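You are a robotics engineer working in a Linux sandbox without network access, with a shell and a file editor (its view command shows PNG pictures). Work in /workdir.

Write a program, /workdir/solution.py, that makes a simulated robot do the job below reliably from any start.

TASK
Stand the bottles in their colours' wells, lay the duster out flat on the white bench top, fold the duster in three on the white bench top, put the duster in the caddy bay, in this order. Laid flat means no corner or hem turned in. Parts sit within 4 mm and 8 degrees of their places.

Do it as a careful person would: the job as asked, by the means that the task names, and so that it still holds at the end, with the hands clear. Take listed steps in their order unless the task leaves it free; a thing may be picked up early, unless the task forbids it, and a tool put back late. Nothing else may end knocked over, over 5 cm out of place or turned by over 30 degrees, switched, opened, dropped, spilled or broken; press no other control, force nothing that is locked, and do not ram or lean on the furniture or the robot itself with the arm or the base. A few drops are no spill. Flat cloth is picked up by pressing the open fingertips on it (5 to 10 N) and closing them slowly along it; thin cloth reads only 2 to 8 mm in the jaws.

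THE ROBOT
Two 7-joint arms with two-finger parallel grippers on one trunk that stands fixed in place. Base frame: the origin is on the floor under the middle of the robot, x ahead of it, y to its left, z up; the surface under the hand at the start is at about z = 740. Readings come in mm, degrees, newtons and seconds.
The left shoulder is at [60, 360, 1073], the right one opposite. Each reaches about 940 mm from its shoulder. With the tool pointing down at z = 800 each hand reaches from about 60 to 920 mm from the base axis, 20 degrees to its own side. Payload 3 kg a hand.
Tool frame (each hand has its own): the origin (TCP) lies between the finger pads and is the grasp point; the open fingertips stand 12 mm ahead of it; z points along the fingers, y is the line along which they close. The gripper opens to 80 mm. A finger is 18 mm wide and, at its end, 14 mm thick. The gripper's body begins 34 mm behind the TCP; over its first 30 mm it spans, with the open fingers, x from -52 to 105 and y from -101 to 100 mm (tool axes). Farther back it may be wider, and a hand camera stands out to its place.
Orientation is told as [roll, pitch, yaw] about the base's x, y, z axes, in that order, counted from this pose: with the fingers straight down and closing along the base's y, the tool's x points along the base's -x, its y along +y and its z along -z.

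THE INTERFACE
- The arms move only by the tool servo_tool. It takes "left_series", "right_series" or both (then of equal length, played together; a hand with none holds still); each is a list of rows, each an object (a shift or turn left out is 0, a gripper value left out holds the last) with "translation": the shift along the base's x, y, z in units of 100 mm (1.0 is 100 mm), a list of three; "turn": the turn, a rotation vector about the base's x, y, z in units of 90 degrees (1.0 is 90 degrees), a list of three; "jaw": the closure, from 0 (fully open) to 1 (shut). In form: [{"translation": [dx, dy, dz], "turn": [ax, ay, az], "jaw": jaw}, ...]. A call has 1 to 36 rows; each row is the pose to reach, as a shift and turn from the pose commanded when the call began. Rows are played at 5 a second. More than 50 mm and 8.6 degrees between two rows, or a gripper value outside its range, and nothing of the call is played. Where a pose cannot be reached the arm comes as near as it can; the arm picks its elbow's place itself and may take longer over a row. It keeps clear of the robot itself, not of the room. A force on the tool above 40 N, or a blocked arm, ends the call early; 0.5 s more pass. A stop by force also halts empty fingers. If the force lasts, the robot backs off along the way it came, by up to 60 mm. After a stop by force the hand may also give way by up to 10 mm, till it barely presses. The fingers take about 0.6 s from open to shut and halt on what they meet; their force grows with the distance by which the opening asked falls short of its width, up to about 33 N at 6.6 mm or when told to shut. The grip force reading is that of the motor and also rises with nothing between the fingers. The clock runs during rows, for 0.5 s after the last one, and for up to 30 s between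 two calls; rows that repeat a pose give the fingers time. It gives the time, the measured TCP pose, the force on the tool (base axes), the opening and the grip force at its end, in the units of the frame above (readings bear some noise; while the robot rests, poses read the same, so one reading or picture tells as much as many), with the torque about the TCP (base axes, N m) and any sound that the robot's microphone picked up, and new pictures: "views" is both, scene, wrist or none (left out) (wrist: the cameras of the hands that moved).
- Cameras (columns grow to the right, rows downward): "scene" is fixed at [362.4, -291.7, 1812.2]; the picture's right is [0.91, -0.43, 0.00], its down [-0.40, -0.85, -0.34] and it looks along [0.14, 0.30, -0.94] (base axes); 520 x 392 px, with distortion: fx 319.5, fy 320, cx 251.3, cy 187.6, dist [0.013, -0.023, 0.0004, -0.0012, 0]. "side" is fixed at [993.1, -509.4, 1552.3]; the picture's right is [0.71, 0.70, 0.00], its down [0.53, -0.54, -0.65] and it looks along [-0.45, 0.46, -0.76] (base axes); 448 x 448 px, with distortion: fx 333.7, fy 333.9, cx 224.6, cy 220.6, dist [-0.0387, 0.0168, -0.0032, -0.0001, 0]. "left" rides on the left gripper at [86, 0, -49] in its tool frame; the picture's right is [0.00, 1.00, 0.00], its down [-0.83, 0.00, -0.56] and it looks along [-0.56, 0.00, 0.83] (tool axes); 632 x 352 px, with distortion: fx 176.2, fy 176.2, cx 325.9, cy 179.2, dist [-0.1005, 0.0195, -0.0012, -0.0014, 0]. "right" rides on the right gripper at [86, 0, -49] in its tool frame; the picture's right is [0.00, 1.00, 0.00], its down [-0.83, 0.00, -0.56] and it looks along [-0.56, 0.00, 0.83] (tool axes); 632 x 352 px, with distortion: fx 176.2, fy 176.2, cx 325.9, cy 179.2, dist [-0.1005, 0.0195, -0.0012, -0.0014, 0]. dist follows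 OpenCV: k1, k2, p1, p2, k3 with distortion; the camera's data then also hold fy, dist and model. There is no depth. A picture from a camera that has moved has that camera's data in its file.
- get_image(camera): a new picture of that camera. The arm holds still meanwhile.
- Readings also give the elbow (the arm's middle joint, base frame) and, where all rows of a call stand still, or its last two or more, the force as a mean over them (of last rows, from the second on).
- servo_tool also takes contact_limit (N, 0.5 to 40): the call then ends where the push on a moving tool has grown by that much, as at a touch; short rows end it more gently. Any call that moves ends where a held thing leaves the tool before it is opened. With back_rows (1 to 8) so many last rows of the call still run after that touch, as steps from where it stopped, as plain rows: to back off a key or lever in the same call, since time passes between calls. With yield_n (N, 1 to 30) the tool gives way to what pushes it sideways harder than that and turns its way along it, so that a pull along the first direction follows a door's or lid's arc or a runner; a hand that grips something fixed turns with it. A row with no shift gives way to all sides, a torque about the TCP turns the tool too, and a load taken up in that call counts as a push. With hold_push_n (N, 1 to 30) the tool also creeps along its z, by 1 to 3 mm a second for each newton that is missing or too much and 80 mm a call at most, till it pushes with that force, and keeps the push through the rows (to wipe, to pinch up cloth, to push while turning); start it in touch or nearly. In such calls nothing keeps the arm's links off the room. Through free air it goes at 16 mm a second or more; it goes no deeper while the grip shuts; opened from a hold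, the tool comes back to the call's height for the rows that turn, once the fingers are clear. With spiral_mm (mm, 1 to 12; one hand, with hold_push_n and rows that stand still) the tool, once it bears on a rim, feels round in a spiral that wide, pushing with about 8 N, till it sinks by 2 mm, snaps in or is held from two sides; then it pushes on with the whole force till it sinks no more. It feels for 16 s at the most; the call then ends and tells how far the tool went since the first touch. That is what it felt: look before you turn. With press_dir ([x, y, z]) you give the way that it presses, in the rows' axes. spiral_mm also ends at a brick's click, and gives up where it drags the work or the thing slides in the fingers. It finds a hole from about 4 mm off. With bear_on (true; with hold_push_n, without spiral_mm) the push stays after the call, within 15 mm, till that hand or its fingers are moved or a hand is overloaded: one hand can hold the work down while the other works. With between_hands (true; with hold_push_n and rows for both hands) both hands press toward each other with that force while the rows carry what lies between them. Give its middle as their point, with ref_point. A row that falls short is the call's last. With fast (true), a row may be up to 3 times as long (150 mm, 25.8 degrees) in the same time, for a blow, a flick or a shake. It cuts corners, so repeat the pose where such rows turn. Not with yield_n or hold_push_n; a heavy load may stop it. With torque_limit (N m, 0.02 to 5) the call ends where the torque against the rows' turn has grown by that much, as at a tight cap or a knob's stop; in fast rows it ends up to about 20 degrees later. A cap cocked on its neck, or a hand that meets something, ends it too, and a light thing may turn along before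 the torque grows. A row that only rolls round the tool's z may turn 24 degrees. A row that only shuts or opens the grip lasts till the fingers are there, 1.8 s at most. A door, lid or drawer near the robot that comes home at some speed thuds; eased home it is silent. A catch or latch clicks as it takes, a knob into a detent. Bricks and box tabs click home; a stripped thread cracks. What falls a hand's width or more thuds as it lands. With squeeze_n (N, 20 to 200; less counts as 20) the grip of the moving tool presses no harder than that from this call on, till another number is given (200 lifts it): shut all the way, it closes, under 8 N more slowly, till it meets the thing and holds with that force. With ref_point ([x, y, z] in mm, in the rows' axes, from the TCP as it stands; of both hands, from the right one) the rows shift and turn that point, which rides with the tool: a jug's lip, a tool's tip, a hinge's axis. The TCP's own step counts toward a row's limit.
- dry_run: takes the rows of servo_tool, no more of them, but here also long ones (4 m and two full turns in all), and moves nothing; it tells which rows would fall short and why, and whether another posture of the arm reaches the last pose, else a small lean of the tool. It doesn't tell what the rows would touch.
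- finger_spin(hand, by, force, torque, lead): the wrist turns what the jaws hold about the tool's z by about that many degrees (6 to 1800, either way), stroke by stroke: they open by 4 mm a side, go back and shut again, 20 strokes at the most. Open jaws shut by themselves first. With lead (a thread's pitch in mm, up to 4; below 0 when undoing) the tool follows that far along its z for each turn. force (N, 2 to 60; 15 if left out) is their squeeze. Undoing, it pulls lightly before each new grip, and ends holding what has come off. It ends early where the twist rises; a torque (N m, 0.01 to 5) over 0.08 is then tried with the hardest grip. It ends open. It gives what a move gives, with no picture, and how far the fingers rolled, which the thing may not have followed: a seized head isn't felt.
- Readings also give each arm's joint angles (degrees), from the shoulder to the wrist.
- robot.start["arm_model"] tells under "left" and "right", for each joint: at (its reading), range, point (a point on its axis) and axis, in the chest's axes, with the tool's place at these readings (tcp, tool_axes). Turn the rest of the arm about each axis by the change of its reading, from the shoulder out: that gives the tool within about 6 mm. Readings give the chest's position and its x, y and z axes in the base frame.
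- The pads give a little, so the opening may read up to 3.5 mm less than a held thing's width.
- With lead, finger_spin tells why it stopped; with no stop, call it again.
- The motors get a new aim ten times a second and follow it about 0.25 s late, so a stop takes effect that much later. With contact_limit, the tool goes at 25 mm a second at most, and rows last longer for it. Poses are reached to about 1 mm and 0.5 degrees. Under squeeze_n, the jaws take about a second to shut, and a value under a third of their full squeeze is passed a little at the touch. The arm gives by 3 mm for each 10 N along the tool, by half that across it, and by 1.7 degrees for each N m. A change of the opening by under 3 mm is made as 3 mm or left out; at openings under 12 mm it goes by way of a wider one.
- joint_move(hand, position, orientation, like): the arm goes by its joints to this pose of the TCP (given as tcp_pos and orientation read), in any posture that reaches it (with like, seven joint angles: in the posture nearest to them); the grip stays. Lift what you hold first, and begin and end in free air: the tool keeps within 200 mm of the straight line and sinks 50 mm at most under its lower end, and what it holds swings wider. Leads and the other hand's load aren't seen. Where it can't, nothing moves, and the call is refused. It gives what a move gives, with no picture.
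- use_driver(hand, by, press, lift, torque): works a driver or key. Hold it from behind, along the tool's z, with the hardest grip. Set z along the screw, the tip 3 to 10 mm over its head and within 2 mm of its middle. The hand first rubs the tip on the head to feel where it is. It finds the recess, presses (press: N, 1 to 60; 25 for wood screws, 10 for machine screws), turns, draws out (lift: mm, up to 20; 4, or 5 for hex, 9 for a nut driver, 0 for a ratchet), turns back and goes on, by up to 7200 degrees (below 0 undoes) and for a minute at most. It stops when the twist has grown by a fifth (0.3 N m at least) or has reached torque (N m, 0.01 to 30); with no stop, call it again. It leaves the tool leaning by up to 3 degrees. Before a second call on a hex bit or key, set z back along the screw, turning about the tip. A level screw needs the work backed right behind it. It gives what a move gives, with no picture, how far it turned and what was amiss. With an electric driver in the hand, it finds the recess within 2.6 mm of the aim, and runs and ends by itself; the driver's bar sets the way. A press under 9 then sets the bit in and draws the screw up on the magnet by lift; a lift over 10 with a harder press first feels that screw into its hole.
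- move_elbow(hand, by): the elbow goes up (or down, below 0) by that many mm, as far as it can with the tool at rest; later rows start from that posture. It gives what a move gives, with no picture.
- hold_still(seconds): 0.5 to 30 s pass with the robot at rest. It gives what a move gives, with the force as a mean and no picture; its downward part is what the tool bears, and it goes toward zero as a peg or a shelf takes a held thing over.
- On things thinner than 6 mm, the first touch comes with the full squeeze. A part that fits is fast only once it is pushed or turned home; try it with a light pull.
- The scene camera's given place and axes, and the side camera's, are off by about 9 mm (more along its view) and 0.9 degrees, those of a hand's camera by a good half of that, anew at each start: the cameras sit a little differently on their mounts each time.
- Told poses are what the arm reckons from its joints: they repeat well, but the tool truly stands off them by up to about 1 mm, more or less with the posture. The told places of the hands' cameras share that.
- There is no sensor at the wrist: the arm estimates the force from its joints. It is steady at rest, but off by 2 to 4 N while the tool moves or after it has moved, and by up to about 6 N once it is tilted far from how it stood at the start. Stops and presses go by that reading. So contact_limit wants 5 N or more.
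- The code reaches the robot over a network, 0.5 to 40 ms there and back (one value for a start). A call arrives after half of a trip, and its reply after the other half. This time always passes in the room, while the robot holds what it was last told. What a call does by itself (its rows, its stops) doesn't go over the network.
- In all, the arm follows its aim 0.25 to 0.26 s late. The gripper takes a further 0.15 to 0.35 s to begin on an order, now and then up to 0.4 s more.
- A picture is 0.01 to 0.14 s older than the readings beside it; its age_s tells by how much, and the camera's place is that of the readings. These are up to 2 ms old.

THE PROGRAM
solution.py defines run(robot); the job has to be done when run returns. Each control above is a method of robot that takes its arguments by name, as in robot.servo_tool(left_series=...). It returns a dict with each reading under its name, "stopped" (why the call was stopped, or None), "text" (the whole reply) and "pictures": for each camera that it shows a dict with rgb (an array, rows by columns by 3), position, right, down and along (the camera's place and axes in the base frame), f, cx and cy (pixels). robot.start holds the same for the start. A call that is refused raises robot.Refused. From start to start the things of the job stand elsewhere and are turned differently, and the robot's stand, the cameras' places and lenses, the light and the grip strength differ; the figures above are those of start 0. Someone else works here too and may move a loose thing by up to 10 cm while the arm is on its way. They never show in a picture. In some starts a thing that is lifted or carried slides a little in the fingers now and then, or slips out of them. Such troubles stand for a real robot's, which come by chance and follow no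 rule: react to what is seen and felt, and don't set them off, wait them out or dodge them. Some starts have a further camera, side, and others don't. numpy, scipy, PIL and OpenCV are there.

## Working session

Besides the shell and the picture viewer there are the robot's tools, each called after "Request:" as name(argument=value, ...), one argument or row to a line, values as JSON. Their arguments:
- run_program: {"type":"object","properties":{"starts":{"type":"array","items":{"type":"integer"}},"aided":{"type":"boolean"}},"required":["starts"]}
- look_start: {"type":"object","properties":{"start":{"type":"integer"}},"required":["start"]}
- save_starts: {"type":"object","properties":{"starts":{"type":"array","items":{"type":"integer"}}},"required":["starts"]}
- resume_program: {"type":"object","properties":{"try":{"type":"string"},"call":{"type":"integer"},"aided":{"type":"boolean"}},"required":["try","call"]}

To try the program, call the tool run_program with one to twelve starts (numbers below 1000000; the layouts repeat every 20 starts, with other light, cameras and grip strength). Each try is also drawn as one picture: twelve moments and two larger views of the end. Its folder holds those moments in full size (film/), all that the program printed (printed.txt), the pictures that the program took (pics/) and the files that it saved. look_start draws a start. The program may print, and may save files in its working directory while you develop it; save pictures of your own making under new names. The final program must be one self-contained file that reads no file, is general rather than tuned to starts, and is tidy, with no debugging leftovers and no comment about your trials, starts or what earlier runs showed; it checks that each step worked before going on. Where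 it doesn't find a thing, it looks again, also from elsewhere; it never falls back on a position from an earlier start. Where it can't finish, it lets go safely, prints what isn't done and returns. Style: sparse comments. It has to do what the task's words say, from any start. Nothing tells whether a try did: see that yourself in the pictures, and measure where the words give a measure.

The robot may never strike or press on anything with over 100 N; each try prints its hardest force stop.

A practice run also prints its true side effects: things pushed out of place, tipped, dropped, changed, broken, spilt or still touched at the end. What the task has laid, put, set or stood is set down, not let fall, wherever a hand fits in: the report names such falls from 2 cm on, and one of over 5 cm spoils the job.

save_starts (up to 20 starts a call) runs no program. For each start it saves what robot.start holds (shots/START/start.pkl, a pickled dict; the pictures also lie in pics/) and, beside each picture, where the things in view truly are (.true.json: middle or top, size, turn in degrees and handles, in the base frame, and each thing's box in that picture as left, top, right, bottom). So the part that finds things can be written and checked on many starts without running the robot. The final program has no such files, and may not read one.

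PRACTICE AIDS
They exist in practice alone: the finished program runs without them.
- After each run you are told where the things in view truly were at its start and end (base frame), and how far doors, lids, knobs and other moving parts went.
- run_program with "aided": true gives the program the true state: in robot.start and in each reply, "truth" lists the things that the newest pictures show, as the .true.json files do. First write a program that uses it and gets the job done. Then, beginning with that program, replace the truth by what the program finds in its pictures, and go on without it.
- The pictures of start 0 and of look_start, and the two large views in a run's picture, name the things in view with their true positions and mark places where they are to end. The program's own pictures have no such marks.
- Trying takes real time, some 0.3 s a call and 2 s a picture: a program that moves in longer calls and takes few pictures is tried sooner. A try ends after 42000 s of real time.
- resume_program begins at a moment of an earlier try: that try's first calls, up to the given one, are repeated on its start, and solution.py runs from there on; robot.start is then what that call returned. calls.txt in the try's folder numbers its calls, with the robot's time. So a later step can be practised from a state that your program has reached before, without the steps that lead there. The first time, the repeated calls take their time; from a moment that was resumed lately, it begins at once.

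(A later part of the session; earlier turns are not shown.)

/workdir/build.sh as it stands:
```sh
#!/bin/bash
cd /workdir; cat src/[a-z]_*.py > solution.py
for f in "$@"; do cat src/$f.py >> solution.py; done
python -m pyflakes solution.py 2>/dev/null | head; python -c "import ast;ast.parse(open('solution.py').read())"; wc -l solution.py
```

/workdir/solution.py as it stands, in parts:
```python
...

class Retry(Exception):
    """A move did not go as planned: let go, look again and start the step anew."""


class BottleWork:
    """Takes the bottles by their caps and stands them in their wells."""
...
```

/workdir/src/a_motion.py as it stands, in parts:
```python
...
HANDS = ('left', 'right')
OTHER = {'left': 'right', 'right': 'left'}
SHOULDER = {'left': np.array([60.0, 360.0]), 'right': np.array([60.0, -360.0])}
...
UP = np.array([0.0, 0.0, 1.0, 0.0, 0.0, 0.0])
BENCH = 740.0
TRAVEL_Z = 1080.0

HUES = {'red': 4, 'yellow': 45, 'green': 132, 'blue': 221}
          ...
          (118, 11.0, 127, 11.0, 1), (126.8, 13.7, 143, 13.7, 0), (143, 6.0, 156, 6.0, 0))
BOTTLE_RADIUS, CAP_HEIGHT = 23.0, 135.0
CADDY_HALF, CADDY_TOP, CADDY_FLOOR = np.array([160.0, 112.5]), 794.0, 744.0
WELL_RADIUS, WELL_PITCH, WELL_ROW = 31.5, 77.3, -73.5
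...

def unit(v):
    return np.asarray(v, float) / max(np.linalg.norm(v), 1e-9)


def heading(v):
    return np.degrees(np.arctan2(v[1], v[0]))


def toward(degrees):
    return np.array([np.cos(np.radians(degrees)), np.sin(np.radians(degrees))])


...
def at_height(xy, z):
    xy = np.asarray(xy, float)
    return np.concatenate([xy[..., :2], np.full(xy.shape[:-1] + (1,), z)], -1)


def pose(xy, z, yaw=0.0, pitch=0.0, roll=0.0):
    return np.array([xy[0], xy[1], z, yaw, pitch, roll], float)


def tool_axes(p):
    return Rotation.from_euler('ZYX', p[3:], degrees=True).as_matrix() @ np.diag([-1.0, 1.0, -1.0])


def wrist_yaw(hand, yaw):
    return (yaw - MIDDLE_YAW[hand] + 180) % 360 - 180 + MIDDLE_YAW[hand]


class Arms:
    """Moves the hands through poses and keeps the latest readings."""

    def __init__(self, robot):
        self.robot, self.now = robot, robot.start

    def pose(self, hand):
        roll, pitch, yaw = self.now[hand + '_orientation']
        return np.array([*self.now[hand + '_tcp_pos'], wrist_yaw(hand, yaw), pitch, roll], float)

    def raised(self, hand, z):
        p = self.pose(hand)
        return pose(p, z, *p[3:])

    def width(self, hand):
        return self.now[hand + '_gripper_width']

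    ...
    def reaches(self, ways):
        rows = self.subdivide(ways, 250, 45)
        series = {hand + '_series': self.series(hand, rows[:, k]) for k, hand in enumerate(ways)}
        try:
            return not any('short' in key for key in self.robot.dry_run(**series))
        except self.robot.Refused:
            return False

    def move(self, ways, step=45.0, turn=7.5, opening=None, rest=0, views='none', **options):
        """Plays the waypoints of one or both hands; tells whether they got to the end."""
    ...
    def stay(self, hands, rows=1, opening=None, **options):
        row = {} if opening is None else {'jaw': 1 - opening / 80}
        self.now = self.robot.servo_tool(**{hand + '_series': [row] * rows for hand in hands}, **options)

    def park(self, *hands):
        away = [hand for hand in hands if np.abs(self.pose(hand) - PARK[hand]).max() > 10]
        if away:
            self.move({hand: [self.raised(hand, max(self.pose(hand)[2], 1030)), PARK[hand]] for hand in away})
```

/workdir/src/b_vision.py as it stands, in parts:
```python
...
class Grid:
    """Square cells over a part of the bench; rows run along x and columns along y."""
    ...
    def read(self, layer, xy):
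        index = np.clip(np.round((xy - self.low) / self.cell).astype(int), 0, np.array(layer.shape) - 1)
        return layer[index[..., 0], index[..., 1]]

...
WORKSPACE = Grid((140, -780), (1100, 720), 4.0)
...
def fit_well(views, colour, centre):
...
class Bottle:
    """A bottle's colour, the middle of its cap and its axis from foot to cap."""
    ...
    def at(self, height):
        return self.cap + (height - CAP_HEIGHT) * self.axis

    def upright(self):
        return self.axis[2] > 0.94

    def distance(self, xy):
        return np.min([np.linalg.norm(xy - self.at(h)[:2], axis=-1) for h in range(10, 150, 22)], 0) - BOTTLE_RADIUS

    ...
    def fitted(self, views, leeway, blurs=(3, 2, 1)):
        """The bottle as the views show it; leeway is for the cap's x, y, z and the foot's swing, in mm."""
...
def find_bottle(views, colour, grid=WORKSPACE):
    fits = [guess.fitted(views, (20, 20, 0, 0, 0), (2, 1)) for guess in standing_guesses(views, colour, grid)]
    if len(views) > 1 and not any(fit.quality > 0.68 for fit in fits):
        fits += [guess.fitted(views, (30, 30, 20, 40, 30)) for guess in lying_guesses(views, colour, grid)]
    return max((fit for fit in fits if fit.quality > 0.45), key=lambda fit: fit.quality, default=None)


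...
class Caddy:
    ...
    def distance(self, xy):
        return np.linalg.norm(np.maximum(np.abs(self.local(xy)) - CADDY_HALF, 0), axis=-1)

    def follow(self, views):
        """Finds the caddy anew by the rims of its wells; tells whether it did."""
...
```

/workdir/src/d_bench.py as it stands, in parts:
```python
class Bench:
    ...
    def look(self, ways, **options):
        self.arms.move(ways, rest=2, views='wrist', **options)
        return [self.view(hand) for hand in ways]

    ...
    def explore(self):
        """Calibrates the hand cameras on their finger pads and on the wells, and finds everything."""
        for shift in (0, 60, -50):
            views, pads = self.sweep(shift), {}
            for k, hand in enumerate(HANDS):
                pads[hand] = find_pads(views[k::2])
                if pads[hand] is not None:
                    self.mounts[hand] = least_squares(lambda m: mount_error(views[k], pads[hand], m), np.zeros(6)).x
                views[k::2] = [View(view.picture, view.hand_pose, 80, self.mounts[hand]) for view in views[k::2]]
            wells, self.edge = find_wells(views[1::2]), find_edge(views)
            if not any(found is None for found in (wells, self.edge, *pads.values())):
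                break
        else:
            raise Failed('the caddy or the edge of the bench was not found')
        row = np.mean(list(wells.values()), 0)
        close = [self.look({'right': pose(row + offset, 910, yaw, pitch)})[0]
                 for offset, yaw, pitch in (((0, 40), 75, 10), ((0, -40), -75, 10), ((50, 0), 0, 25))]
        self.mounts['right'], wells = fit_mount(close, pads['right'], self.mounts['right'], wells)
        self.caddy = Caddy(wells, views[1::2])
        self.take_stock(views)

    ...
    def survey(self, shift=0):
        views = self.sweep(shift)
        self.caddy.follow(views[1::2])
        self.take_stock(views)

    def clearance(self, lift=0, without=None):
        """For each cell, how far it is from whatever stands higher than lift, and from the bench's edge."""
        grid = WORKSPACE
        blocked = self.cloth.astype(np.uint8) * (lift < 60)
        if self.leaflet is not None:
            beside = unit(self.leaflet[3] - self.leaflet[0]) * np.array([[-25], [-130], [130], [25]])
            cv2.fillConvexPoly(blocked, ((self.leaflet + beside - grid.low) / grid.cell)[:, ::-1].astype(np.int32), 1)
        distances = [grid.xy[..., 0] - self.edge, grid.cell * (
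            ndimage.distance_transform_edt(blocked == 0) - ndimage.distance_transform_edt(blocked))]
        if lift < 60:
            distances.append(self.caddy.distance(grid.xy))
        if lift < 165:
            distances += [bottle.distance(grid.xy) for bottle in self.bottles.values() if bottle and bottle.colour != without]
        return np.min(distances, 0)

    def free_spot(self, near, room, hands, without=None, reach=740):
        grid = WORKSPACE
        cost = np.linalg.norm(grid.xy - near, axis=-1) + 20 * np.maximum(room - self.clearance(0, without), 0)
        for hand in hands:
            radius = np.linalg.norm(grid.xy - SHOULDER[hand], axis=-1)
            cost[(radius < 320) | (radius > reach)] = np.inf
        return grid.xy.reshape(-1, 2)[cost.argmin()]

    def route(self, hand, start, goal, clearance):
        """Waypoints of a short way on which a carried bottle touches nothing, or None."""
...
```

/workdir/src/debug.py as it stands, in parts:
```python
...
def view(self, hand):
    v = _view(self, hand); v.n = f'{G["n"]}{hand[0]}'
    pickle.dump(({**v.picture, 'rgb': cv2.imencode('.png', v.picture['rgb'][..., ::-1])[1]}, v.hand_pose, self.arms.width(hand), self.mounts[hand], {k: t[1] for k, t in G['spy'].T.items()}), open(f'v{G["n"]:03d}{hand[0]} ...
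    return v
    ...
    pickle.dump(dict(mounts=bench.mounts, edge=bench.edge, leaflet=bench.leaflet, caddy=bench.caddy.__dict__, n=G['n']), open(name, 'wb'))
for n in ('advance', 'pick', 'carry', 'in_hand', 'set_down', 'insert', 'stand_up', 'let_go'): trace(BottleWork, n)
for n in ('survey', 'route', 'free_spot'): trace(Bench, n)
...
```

```bash
cd /workdir && python - <<'EOF'
def cut(s,a,b,new=''):
    i=s.index(a); j=s.index(b,i) if b else len(s); return s[:i]+new+s[j:]
p='src/d_bench.py'; s=open(p).read()
s=s.replace("pose(row + offset, 910, yaw, pitch)","pose(row + offset, HOVER_Z, yaw, pitch)")
s=cut(s,'    def clearance(','    def free_spot','''    def obstacles(self, lift=0, without=None):
        """For each cell, how far it is from whatever stands higher than lift."""
        grid = WORKSPACE
        blocked = self.cloth.astype(np.uint8) * (lift < 60)
        blocked[-1] = 1
        if self.leaflet is not None:
            beside = unit(self.leaflet[3] - self.leaflet[0]) * np.array([[-25], [-130], [130], [25]])
            cv2.fillConvexPoly(blocked, ((self.leaflet + beside - grid.low) / grid.cell)[:, ::-1].astype(np.int32), 1)
        distances = [grid.cell * (ndimage.distance_transform_edt(blocked == 0) - ndimage.distance_transform_edt(blocked))]
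        if lift < 60:
            distances.append(self.caddy.distance(grid.xy))
        distances += [bottle.distance(grid.xy) for bottle in self.bottles.values()
                      if bottle and bottle.colour != without and bottle.cap[2] + 30 > BENCH + lift]
        return np.min(distances, 0)

    def clearance(self, lift=0, without=None):
        return np.minimum(self.obstacles(lift, without), WORKSPACE.xy[..., 0] - self.edge)

    def floor(self, xy):
        return CADDY_FLOOR if self.caddy.distance(xy) == 0 else BENCH

''')
open(p,'w').write(s)
p='src/a_motion.py'; s=open(p).read()
s=s.replace("TRAVEL_Z = 1080.0","HOVER_Z, TRAVEL_Z = BENCH + 188, BENCH + 340")
s=s.replace("BOTTLE_RADIUS, CAP_HEIGHT = 23.0, 135.0","BOTTLE_RADIUS, CAP_HEIGHT = 23.0, 131.0")
open(p,'w').write(s)
EOF
cat > src/e_bottles.py <<'EOF'


class BottleWork:
    """Takes the bottles by their caps and stands them in their wells."""

    def __init__(self, arms, bench):
        self.arms, self.bench = arms, bench

    def seated(self, colour):
        bottle = self.bench.bottles[colour]
        return bool(bottle and bottle.upright() and bottle.at(0)[2] < CADDY_FLOOR + 12
                    and np.linalg.norm(bottle.at(40)[:2] - self.bench.caddy.well(colour)) < 14)

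    def run(self):
        bench, tries = self.bench, dict.fromkeys(HUES, 0)
        while waiting := [colour for colour in HUES if not self.seated(colour) and tries[colour] < 15]:
            seen = [bench.bottles[colour] for colour in waiting if bench.bottles[colour]]
            if len(seen) < len(waiting):
                lost = next(colour for colour in waiting if not bench.bottles[colour])
                tries[lost] += 5
                bench.survey(60 if tries[lost] % 2 else -50)
                continue
            bottle = min(seen, key=lambda b: (b.upright(), np.linalg.norm(b.cap[:2] - SHOULDER['right'])))
            tries[bottle.colour] += 1
            try:
                self.advance(bottle)
            except Retry:
                self.let_go()
                bench.survey()

    def advance(self, bottle):
        """Brings a bottle one step on: onto its foot, within the right hand's reach, or into its well."""
        arms, bench, colour = self.arms, self.bench, bottle.colour
        if not bottle.upright():
            return self.stand_up(bottle)
        well, yaw = bench.caddy.well(colour), self.free_yaw(bottle)
        if np.linalg.norm(bottle.cap[:2] - SHOULDER['right']) < 765:
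            arms.park('left')
            for pitch in (0, 8, 16, -12, 24):
                over_well = [pose(well, z, 0, pitch) for z in (HOVER_Z + 20, CADDY_FLOOR + CAP_HEIGHT)]
                if arms.reaches({'right': self.approach('right', bottle.cap, yaw, pitch) + over_well}):
                    if self.pick('right', bottle, yaw, pitch):
                        self.insert(colour)
                    return None
        return self.relay(bottle, bench.free_spot(bottle.cap[:2], 75, HANDS, colour, reach=700))

    def relay(self, bottle, spot):
        yaw = self.free_yaw(bottle)
        for hand in nearest_hands(bottle.cap):
            self.arms.park(OTHER[hand])
            for pitch in (0, -12, 12, -24, 24, -36):
                ends = [pose(xy, bottle.cap[2], yaw, pitch) for xy in (bottle.cap, spot)]
                if self.arms.reaches({hand: self.approach(hand, bottle.cap, yaw, pitch) + ends}):
                    if self.pick(hand, bottle, yaw, pitch):
                        self.set_down(hand, self.carry(hand, bottle.colour, spot, yaw))
                    return
        raise Retry

    def free_yaw(self, bottle):
        def room(yaw):
            fingers = bottle.cap[:2] + np.outer((-45, 45), toward(yaw + 90))
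            return min([20] + [other.distance(fingers).min() for other in self.bench.bottles.values()
                               if other and other is not bottle])
        return max((0, 30, -30, 60, -60), key=room)

    def approach(self, hand, xy, yaw, pitch):
        """Waypoints to a place over the bottles; long ways lead past the leaflet on the robot's side."""
        here, goal = self.arms.pose(hand), pose(xy, HOVER_Z, yaw, pitch)
        way = [self.arms.raised(hand, max(here[2], HOVER_Z))]
        if abs(goal[1] - here[1]) > 250:
            x = min(goal[0], self.bench.edge + 380)
            way.append(pose((x, goal[1] - 30 * np.sign(goal[1] - here[1])), HOVER_Z + 15, yaw, pitch))
        return way + [goal]

    def pick(self, hand, bottle, yaw, pitch):
        """Grips the cap; tells whether it did, or found that the bottle stands elsewhere by now."""
        arms, bench, colour = self.arms, self.bench, bottle.colour
        views = bench.look({hand: self.approach(hand, bottle.cap, yaw, pitch)}, opening=64)
        self.track(views)
        xy = bench.bottles[colour].cap[:2]
        seen = Bottle(colour, at_height(xy, bench.floor(xy) + CAP_HEIGHT)).fitted(views, STANDING)
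        if seen.quality < 0.5:
            raise Retry
        bench.bottles[colour] = seen
        if np.linalg.norm(seen.cap[:2] - bottle.cap[:2]) > 12:
            return False
        grip = pose(seen.cap, seen.cap[2], yaw, pitch)
        arms.move({hand: grip + 43 * UP})
        if not arms.move({hand: grip}, step=5, contact_limit=8, rest=1, views='wrist'):
            raise Retry
        seen = seen.fitted([bench.view(hand)], STANDING)
        if seen.quality < 0.5 or np.linalg.norm(seen.cap - grip[:3]) > 12:
            raise Retry
        if np.linalg.norm(seen.cap - arms.pose(hand)[:3]) > 1.5:
            arms.move({hand: pose(seen.cap, seen.cap[2], yaw, pitch)}, step=5)
        self.grip(hand, 27)
        return True

    def track(self, views):
        """Looks for the standing bottles that aren't in these views where they were."""
        for colour, bottle in self.bench.bottles.items():
            if bottle and bottle.upright() and not self.seated(colour):
                if bottle.fitted(views, STANDING, (1,)).quality < 0.5:
                    found = find_bottle(views, colour, Grid(bottle.cap[:2] - 150, bottle.cap[:2] + 150, 3.0))
                    if found and found.quality > 0.7:
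                        self.bench.bottles[colour] = found

    def grip(self, hand, width):
        self.arms.stay([hand], opening=0, squeeze_n=200)
        if abs(self.arms.width(hand) - width) > 7:
            raise Retry

    def shift(self, hand, way, **options):
        if not self.arms.move({hand: way}, **options) or self.arms.width(hand) < 18:
            raise Retry

    def carry(self, hand, colour, goal, yaw):
        """Carries the held bottle as low as the things in its way allow; gives it as it then hangs."""
        here = self.arms.pose(hand)
        for lift in (16, 72, 180):
            way = self.bench.route(hand, here[:2], goal, self.bench.clearance(lift, colour))
            if way is not None and (lift > 60 or self.bench.caddy.distance(here[:2]) > 0):
                break
        else:
            way = [here, goal]
        z = BENCH + CAP_HEIGHT + lift
        poses = [pose(here, z, *here[3:])] + [pose(xy, z, yaw, here[4]) for xy in way[1:]]
        self.shift(hand, poses, step=[20] + [32] * (len(way) - 1), rest=1, views='wrist')
        return self.in_hand(hand, colour)

    def in_hand(self, hand, colour):
        views, expected = [self.bench.view(hand)], Bottle(colour, self.arms.pose(hand)[:3])
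        held = expected.fitted(views, (4, 4, 10, 10, 10), (5, 3, 2, 1))
        if held.quality < 0.5:
            raise Retry
        return held if held.lean() > 2 else expected.fitted(views, (3, 3, 8, 0, 0))

    def has_slid(self, hand, held):
        return held.lean() > 3 or np.linalg.norm(held.cap - self.arms.pose(hand)[:3]) > 4

    def standing_pose(self, hand, held, foot):
        """The hand's pose in which the bottle that it holds stands upright on that foot."""
        here = self.arms.pose(hand)
        righting = Rotation.align_vectors([(0, 0, 1)], [held.axis])[0]
        yaw, pitch, roll = (righting * Rotation.from_euler('ZYX', here[3:], degrees=True)).as_euler('ZYX', degrees=True)
        return np.r_[foot + righting.apply(here[:3] - held.at(0)), wrist_yaw(hand, yaw), pitch, roll]

    def set_down(self, hand, held):
        foot = at_height(held.cap, BENCH)
        goal = self.standing_pose(hand, held, foot)
        self.shift(hand, goal + 7 * UP, step=20)
        self.arms.move({hand: goal - 7 * UP}, step=1.5, contact_limit=5)
        self.release(hand)
        self.bench.bottles[held.colour] = Bottle(held.colour, foot + (0, 0, CAP_HEIGHT))

    def release(self, hand):
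        arms = self.arms
        arms.stay([hand], opening=min(max(arms.width(hand) + 22, 54), 80))
        here = arms.pose(hand)
        back = here - np.r_[45 * tool_axes(here)[:, 2], 0, 0, 0]
        arms.move({hand: [back, pose(back, max(back[2], HOVER_Z + 10), *here[3:])]}, step=25, rest=1)

    def let_go(self):
        """Lowers whatever is held till it bears, and takes the hands off it."""
        arms = self.arms
        for hand in HANDS:
            if 8 < arms.width(hand) < 52:
                arms.move({hand: arms.raised(hand, BENCH + 22)}, step=2.5, contact_limit=5)
            if arms.pose(hand)[2] < TRAVEL_Z - 20:
                self.release(hand)

    def insert(self, colour):
        arms, bench, caddy, hand = self.arms, self.bench, self.bench.caddy, 'right'
        beside = bench.free_spot(caddy.place((caddy.wells[colour][0], CADDY_HALF[1] + 55)), 50, [hand], colour)
        if caddy.distance(arms.pose(hand)[:2]) > 70:
            held = self.carry(hand, colour, beside, 0)
            if self.has_slid(hand, held):
                return self.set_down(hand, held)
        for _ in range(3):
            held = self.carry(hand, colour, caddy.place(caddy.wells[colour] + (0, 85)), 0)
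            views = [bench.view(hand)]
            well = fit_well(views, colour, caddy.well(colour))
            if well is None:
                caddy.follow(views)
                continue
            caddy.middle = caddy.middle + well - caddy.well(colour)
            goal, depth = self.standing_pose(hand, held, at_height(well, CADDY_FLOOR)), CADDY_TOP - CADDY_FLOOR
            over = goal + (depth + 14) * UP
            self.shift(hand, [pose(held.cap, *over[2:]), over, over - 7 * UP], step=30)
            arms.move({hand: [goal + rise * UP for rise in (depth + 3, depth - 8, 10, -6)]},
                      step=(4, 2, 5, 1.6), contact_limit=7)
            if arms.width(hand) < 18:
                raise Retry
            if arms.pose(hand)[2] < goal[2] + 9:
                self.release(hand)
                standing = Bottle(colour, at_height(well, CADDY_FLOOR + CAP_HEIGHT))
                bench.bottles[colour] = standing.fitted([bench.view(hand)], (3, 3, 0, 0, 0))
                if bench.bottles[colour].quality < 0.35:
                    raise Retry
                return None
            self.shift(hand, over, step=15)
        self.set_down(hand, self.carry(hand, colour, beside, 0))
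        raise Retry

    def stand_up(self, bottle):
        """Swings a fallen bottle up by its cap; where there is no room for that, it is laid elsewhere first."""
        arms, bench = self.arms, self.bench
        hand = nearest_hands(bottle.at(70))[0]
        arms.park(OTHER[hand])
        views = [bench.look({hand: self.approach(hand, bottle.at(70)[:2] + (0, side), 0, 10)}, opening=76)[0]
                 for side in (-50, 50)]
        bottle = bench.bottles[bottle.colour] = bottle.fitted(views, LYING)
        if bottle.quality < 0.4:
            raise Retry
        if bottle.upright():
            return
        if not self.can_swing(hand, bottle, 0):
            self.lay_in_the_open(hand, bottle)
            return
        over, near, grip, *arc = self.swing(hand, bottle)
        bottle = bottle.fitted(bench.look({hand: [over, near]}, opening=64), (20, 20, 0, 20, 0))
        over, near, grip, *arc = self.swing(hand, bottle)
        if bottle.quality < 0.5 or not arms.move({hand: [near, grip]}, step=5, contact_limit=10):
            raise Retry
        self.grip(hand, 27)
        self.shift(hand, arc, step=20, rest=1, views='wrist')
        self.set_down(hand, self.in_hand(hand, bottle.colour))

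    @staticmethod
    def swing(hand, bottle):
        yaw, along = wrist_yaw(hand, heading(bottle.axis)), unit(bottle.axis[:2])
        length = CAP_HEIGHT + 4
        way = [pose(bottle.at(length), z, yaw, 35) for z in (HOVER_Z, BENCH + 80, BENCH + BOTTLE_RADIUS + 1)]
        for angle in range(0, 91, 15):
            cos, sin = toward(angle)
            way.append(pose(bottle.at(0)[:2] + along * length * cos,
                            BENCH + 12 + length * sin + BOTTLE_RADIUS * cos, yaw, 35 - angle))
        return way

    def can_swing(self, hand, bottle, margin):
        def clear(lift, heights, rooms):
            points = np.array([bottle.at(height)[:2] for height in heights])
            return (WORKSPACE.read(self.bench.obstacles(lift, bottle.colour), points) > np.add(rooms, margin)).all()

        level = max(bottle.at(0)[2], bottle.cap[2]) < BENCH + 33 and bottle.at(0)[0] > self.bench.edge + 50
        return (level and clear(0, (0, 80, 170), (40, 70, 95)) and clear(70, (-90, 0, 100, 260), (80, 105, 105, 50))
                and self.arms.reaches({hand: self.swing(hand, bottle)}))

    def lay_in_the_open(self, hand, bottle):
        arms, bench, colour, middle = self.arms, self.bench, bottle.colour, bottle.at(70)
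        spots = [bench.free_spot(near, 140, [hand], colour, reach=680)
                 for near in (middle[:2], (bench.edge + 220, 0), (bench.edge + 250, 330))]
        places = (Bottle(colour, at_height(spot + 61 * toward(azimuth), BENCH + BOTTLE_RADIUS), (*toward(azimuth), 0))
                  for spot in spots for azimuth in (0, 45, -45, 90, -90, 135, -135, 180))
        place = next((place for place in places if self.can_swing(hand, place, 8)), None)
        crowding = [other for other in bench.bottles.values() if other and other.upright() and (
            other.distance(middle[:2]) < 108 or (place is None and not self.seated(other.colour)))]
        if crowding and (self.seated(crowding[0].colour) or bench.caddy.distance(middle[:2]) < 30):
            return self.relay(crowding[0], bench.free_spot((bench.edge + 340, 150), 70, HANDS, crowding[0].colour))
        if crowding:
            return self.advance(crowding[0])
        for flip, sign in ((0, 1), (180, -1)) if place else ():
            rise = np.degrees(np.arcsin(bottle.axis[2]))
            grip = pose(middle, middle[2] + 4, wrist_yaw(hand, heading(bottle.axis) + flip), -sign * rise / 2)
            goal = pose(place.at(70), BENCH + BOTTLE_RADIUS + 4, wrist_yaw(hand, heading(place.axis) + flip), sign * rise / 2)
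            over, beyond = (pose(end, HOVER_Z + 10, *end[3:]) for end in (grip, goal))
            if arms.reaches({hand: [over, grip, over, beyond, goal]}):
                arms.move({hand: over}, opening=76)
                arms.move({hand: grip}, step=5, contact_limit=10)
                if arms.pose(hand)[2] > grip[2] + 8:
                    raise Retry
                self.grip(hand, 46)
                self.shift(hand, [over, beyond, goal + 30 * UP], step=30)
                arms.move({hand: goal - 8 * UP}, step=2, contact_limit=6)
                self.release(hand)
                bench.bottles[colour] = place
                return None
        raise Retry
EOF
python - <<'EOF'
p='/workdir/src/a_motion.py'; s=open(p).read()
s=s.replace('''def unit(v):''','''class Retry(Exception):
    """A move did not go as planned: let go, look again and start the step anew."""


def unit(v):''')
s=s.replace('''class Arms:''','''def nearest_hands(xy):
    return sorted(HANDS, key=lambda hand: np.linalg.norm(xy[:2] - SHOULDER[hand]))


class Arms:''')
s=s.replace("CADDY_HALF, CADDY_TOP,","STANDING, LYING = (20, 20, 0, 0, 0), (30, 30, 20, 40, 30)\nCADDY_HALF, CADDY_TOP,")
open(p,'w').write(s)
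p='/workdir/src/b_vision.py'; s=open(p).read()
s=s.replace("(20, 20, 0, 0, 0)","STANDING").replace("(30, 30, 20, 40, 30)","LYING")
s=s.replace('''    def upright(self):
        return self.axis[2] > 0.94
''','''    def lean(self):
        return np.degrees(np.arccos(self.axis[2]))

    def upright(self):
        return self.lean() < 25
''')
open(p,'w').write(s)
p='/workdir/src/debug.py'; s=open(p).read()
s=s.replace("'stand_up', 'let_go')","'stand_up', 'let_go', 'relay', 'lay_in_the_open', 'can_swing')"); open(p,'w').write(s)
EOF
./build.sh debug run_bottles
```

```text
1012 solution.py
```

Request:
resume_program(
  try="003_start0",
  call=77,
  aided=true,
)

```text
start 0: the program ran to its end; ended at 767 s after 159 calls; force stops 0; side effects: none; picture: runs/021_start0/film.png
truly, at the start (base frame, mm): glass cleaner bottle middle [425.0, 234.0, 818.0], turned 104.0 degrees; bath cleaner bottle middle [735.0, 175.0, 818.0], turned -12.0 degrees; wood polish bottle middle [765.0, 369.0, 818.0], turned 138.0 degrees; air freshener bottle middle [607.0, 210.0, 818.0], turned 55.0 degrees; duster middle [498.0, 61.0, 756.0], its own corners [[530.0, 73.0, 742.0], [598.0, -12.0, 742.0], [473.0, -46.0, 751.0], [394.0, 107.0, 746.0]], 44% lying open; white bench top top [745.0, -100.0, 740.0], turned -90.0 degrees; caddy bay top [575.0, -363.0, 744.0], turned -90.0 degrees; caddy middle [575.0, -400.0, 767.0], turned -90.0 degrees; caddy leaflet middle [902.0, 17.0, 873.0], turned -85.0 degrees
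truly, at the end (base frame, mm): glass cleaner bottle middle [689.0, -474.0, 822.0], turned 101.0 degrees; bath cleaner bottle middle [612.0, -475.0, 822.0], turned -9.0 degrees; wood polish bottle middle [629.0, -198.0, 764.0], turned 164.0 degrees; air freshener bottle middle [460.0, -475.0, 822.0], turned 56.0 degrees; duster middle [498.0, 61.0, 756.0], its own corners [[530.0, 73.0, 742.0], [598.0, -12.0, 742.0], [473.0, -46.0, 751.0], [394.0, 107.0, 746.0]], 44% lying open; white bench top top [745.0, -100.0, 740.0], turned -90.0 degrees; caddy bay top [575.0, -363.0, 744.0], turned -90.0 degrees; caddy middle [575.0, -400.0, 767.0], turned -90.0 degrees
!! Retry  in lay_in_the_open:939 call 11
!! Retry  in lay_in_the_open:939 call 21
!! Retry  in lay_in_the_open:939 call 31
!! Retry  in lay_in_the_open:939 call 41
!! Retry  in lay_in_the_open:939 call 51
!! Retry  in lay_in_the_open:939 call 61
!! Retry  in lay_in_the_open:939 call 71
!! Retry  in lay_in_the_open:939 call 81
!! Retry  in lay_in_the_open:939 call 91
!! Retry  in lay_in_the_open:939 call 101
!! Retry  in lay_in_the_open:939 call 111
!! Retry  in lay_in_the_open:939 call 121
!! Retry  in lay_in_the_open:939 call 131
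!! Retry  in lay_in_the_open:939 call 141
!! Retry  in lay_in_the_open:939 call 151
seated [True, False, True, True] calls 159 real 788
```

```bash
cd /workdir && ls && cat build.sh && wc -l src/*.py && cat src/a_motion.py
```

```text
build.sh
crop.py
dev
geo0.py
mont.py
pics
runs
shots
show.py
solution.py
src
start0
v
#!/bin/bash
cd /workdir; cat src/[a-z]_*.py > solution.py
for f in "$@"; do cat src/$f.py >> solution.py; done
python -m pyflakes solution.py 2>/dev/null | head; python -c "import ast;ast.parse(open('solution.py').read())"; wc -l solution.py
  146 src/a_motion.py
  391 src/b_vision.py
  156 src/base0.py
   13 src/c_cloth.py
  111 src/d_bench.py
   63 src/debug.py
  278 src/e_bottles.py
   10 src/run_bottles.py
 1168 total
"""Stands the bottles in their wells, lays the duster flat, folds it in three and puts it in the caddy bay.

A pose is (x, y, z, yaw, pitch, roll) of a tool point in the base frame, in mm and degrees.
"""
import itertools

import cv2
import numpy as np
from scipy import ndimage
from scipy.optimize import least_squares
from scipy.sparse.csgraph import dijkstra
from scipy.spatial.transform import Rotation

HANDS = ('left', 'right')
OTHER = {'left': 'right', 'right': 'left'}
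SHOULDER = {'left': np.array([60.0, 360.0]), 'right': np.array([60.0, -360.0])}
MIDDLE_YAW = {'left': -50.0, 'right': 75.0}
PARK = {'left': (400, 480, 1080, 0, 0, 0), 'right': (400, -440, 1080, 0, 0, 0)}
PADS = np.array([[1.0, -44.8, 1.1], [1.0, 44.8, 1.1]])
UP = np.array([0.0, 0.0, 1.0, 0.0, 0.0, 0.0])
BENCH = 740.0
HOVER_Z, TRAVEL_Z = BENCH + 188, BENCH + 340

HUES = {'red': 4, 'yellow': 45, 'green': 132, 'blue': 221}
SATURATIONS = {'red': 0.68, 'yellow': 0.78, 'green': 0.46, 'blue': 0.6}
# Bottle sections: bottom height and radius, top height and radius, whether coloured.
BOTTLE = ((0.5, 22.4, 48, 22.6, 1), (48, 23.0, 98, 23.0, 0), (98, 22.6, 104, 22.6, 1), (104, 22.6, 118, 11.5, 1),
          (118, 11.0, 127, 11.0, 1), (126.8, 13.7, 143, 13.7, 0), (143, 6.0, 156, 6.0, 0))
BOTTLE_RADIUS, CAP_HEIGHT = 23.0, 131.0
STANDING, LYING = (20, 20, 0, 0, 0), (30, 30, 20, 40, 30)
CADDY_HALF, CADDY_TOP, CADDY_FLOOR = np.array([160.0, 112.5]), 794.0, 744.0
WELL_RADIUS, WELL_PITCH, WELL_ROW = 31.5, 77.3, -73.5
BAY_ROW, BAY_HALF = 37.0, np.array([155.0, 70.0])


class Failed(Exception):
    """A step that cannot be finished."""


class Retry(Exception):
    """A move did not go as planned: let go, look again and start the step anew."""


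def unit(v):
    return np.asarray(v, float) / max(np.linalg.norm(v), 1e-9)


def heading(v):
    return np.degrees(np.arctan2(v[1], v[0]))


def toward(degrees):
    return np.array([np.cos(np.radians(degrees)), np.sin(np.radians(degrees))])


def across(v):
    return np.array([-v[1], v[0]])


def at_height(xy, z):
    xy = np.asarray(xy, float)
    return np.concatenate([xy[..., :2], np.full(xy.shape[:-1] + (1,), z)], -1)


def pose(xy, z, yaw=0.0, pitch=0.0, roll=0.0):
    return np.array([xy[0], xy[1], z, yaw, pitch, roll], float)


def tool_axes(p):
    return Rotation.from_euler('ZYX', p[3:], degrees=True).as_matrix() @ np.diag([-1.0, 1.0, -1.0])


def wrist_yaw(hand, yaw):
    return (yaw - MIDDLE_YAW[hand] + 180) % 360 - 180 + MIDDLE_YAW[hand]


def nearest_hands(xy):
    return sorted(HANDS, key=lambda hand: np.linalg.norm(xy[:2] - SHOULDER[hand]))


class Arms:
    """Moves the hands through poses and keeps the latest readings."""

    def __init__(self, robot):
        self.robot, self.now = robot, robot.start

    def pose(self, hand):
        roll, pitch, yaw = self.now[hand + '_orientation']
        return np.array([*self.now[hand + '_tcp_pos'], wrist_yaw(hand, yaw), pitch, roll], float)

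    def raised(self, hand, z):
        p = self.pose(hand)
        return pose(p, z, *p[3:])

    def width(self, hand):
        return self.now[hand + '_gripper_width']

    def force(self, hand):
        return np.array(self.now[hand + '_contact_force'], float)

    def series(self, hand, poses, opening=None):
        start = self.pose(hand)
        jaw = {} if opening is None else {'jaw': 1 - opening / 80}
        turns = [Rotation.from_matrix(tool_axes(p) @ tool_axes(start).T).as_rotvec(degrees=True) for p in poses]
        return [{'translation': ((p[:3] - start[:3]) / 100).tolist(), 'turn': (turn / 90).tolist(), **jaw}
                for p, turn in zip(poses, turns)]

    def subdivide(self, ways, step, turn):
        """Rows (row, hand, pose) that take the hands through their waypoints together."""
        marks = np.array([[self.pose(hand), *np.atleast_2d(way)] for hand, way in ways.items()]).swapaxes(0, 1)
        rows = []
        for a, b, limit in zip(marks, marks[1:], np.broadcast_to(step, len(marks) - 1)):
            shift, swing = np.linalg.norm((b - a).reshape(-1, 2, 3), axis=2).max(0)
            rows += list(np.linspace(a, b, 1 + int(np.ceil(max(shift / limit, swing / turn, 0.1))))[1:])
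        return np.array(rows)

    def reaches(self, ways):
        rows = self.subdivide(ways, 250, 45)
        series = {hand + '_series': self.series(hand, rows[:, k]) for k, hand in enumerate(ways)}
        try:
            return not any('short' in key for key in self.robot.dry_run(**series))
        except self.robot.Refused:
            return False

    def move(self, ways, step=45.0, turn=7.5, opening=None, rest=0, views='none', **options):
        """Plays the waypoints of one or both hands; tells whether they got to the end."""
        rows = self.subdivide(ways, step, turn)
        rows = np.concatenate([rows] + [rows[-1:]] * rest)
        while len(rows):
            small_turn = np.abs(rows[:36, :, 3:] - rows[0, :, 3:]).sum(2).max(1) < 160
            part, rows = np.split(rows, [int(np.cumprod(small_turn).sum())])
            series = {hand + '_series': self.series(hand, part[:, k], opening) for k, hand in enumerate(ways)}
            self.now = self.robot.servo_tool(**series, views='none' if len(rows) else views, **options)
            missed = max(np.linalg.norm(self.pose(hand)[:3] - part[-1, k, :3]) for k, hand in enumerate(ways))
            if self.now['stopped'] or missed > 4.5:
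                return False
        return True

    def stay(self, hands, rows=1, opening=None, **options):
        row = {} if opening is None else {'jaw': 1 - opening / 80}
        self.now = self.robot.servo_tool(**{hand + '_series': [row] * rows for hand in hands}, **options)

    def park(self, *hands):
        away = [hand for hand in hands if np.abs(self.pose(hand) - PARK[hand]).max() > 10]
        if away:
            self.move({hand: [self.raised(hand, max(self.pose(hand)[2], 1030)), PARK[hand]] for hand in away})
```

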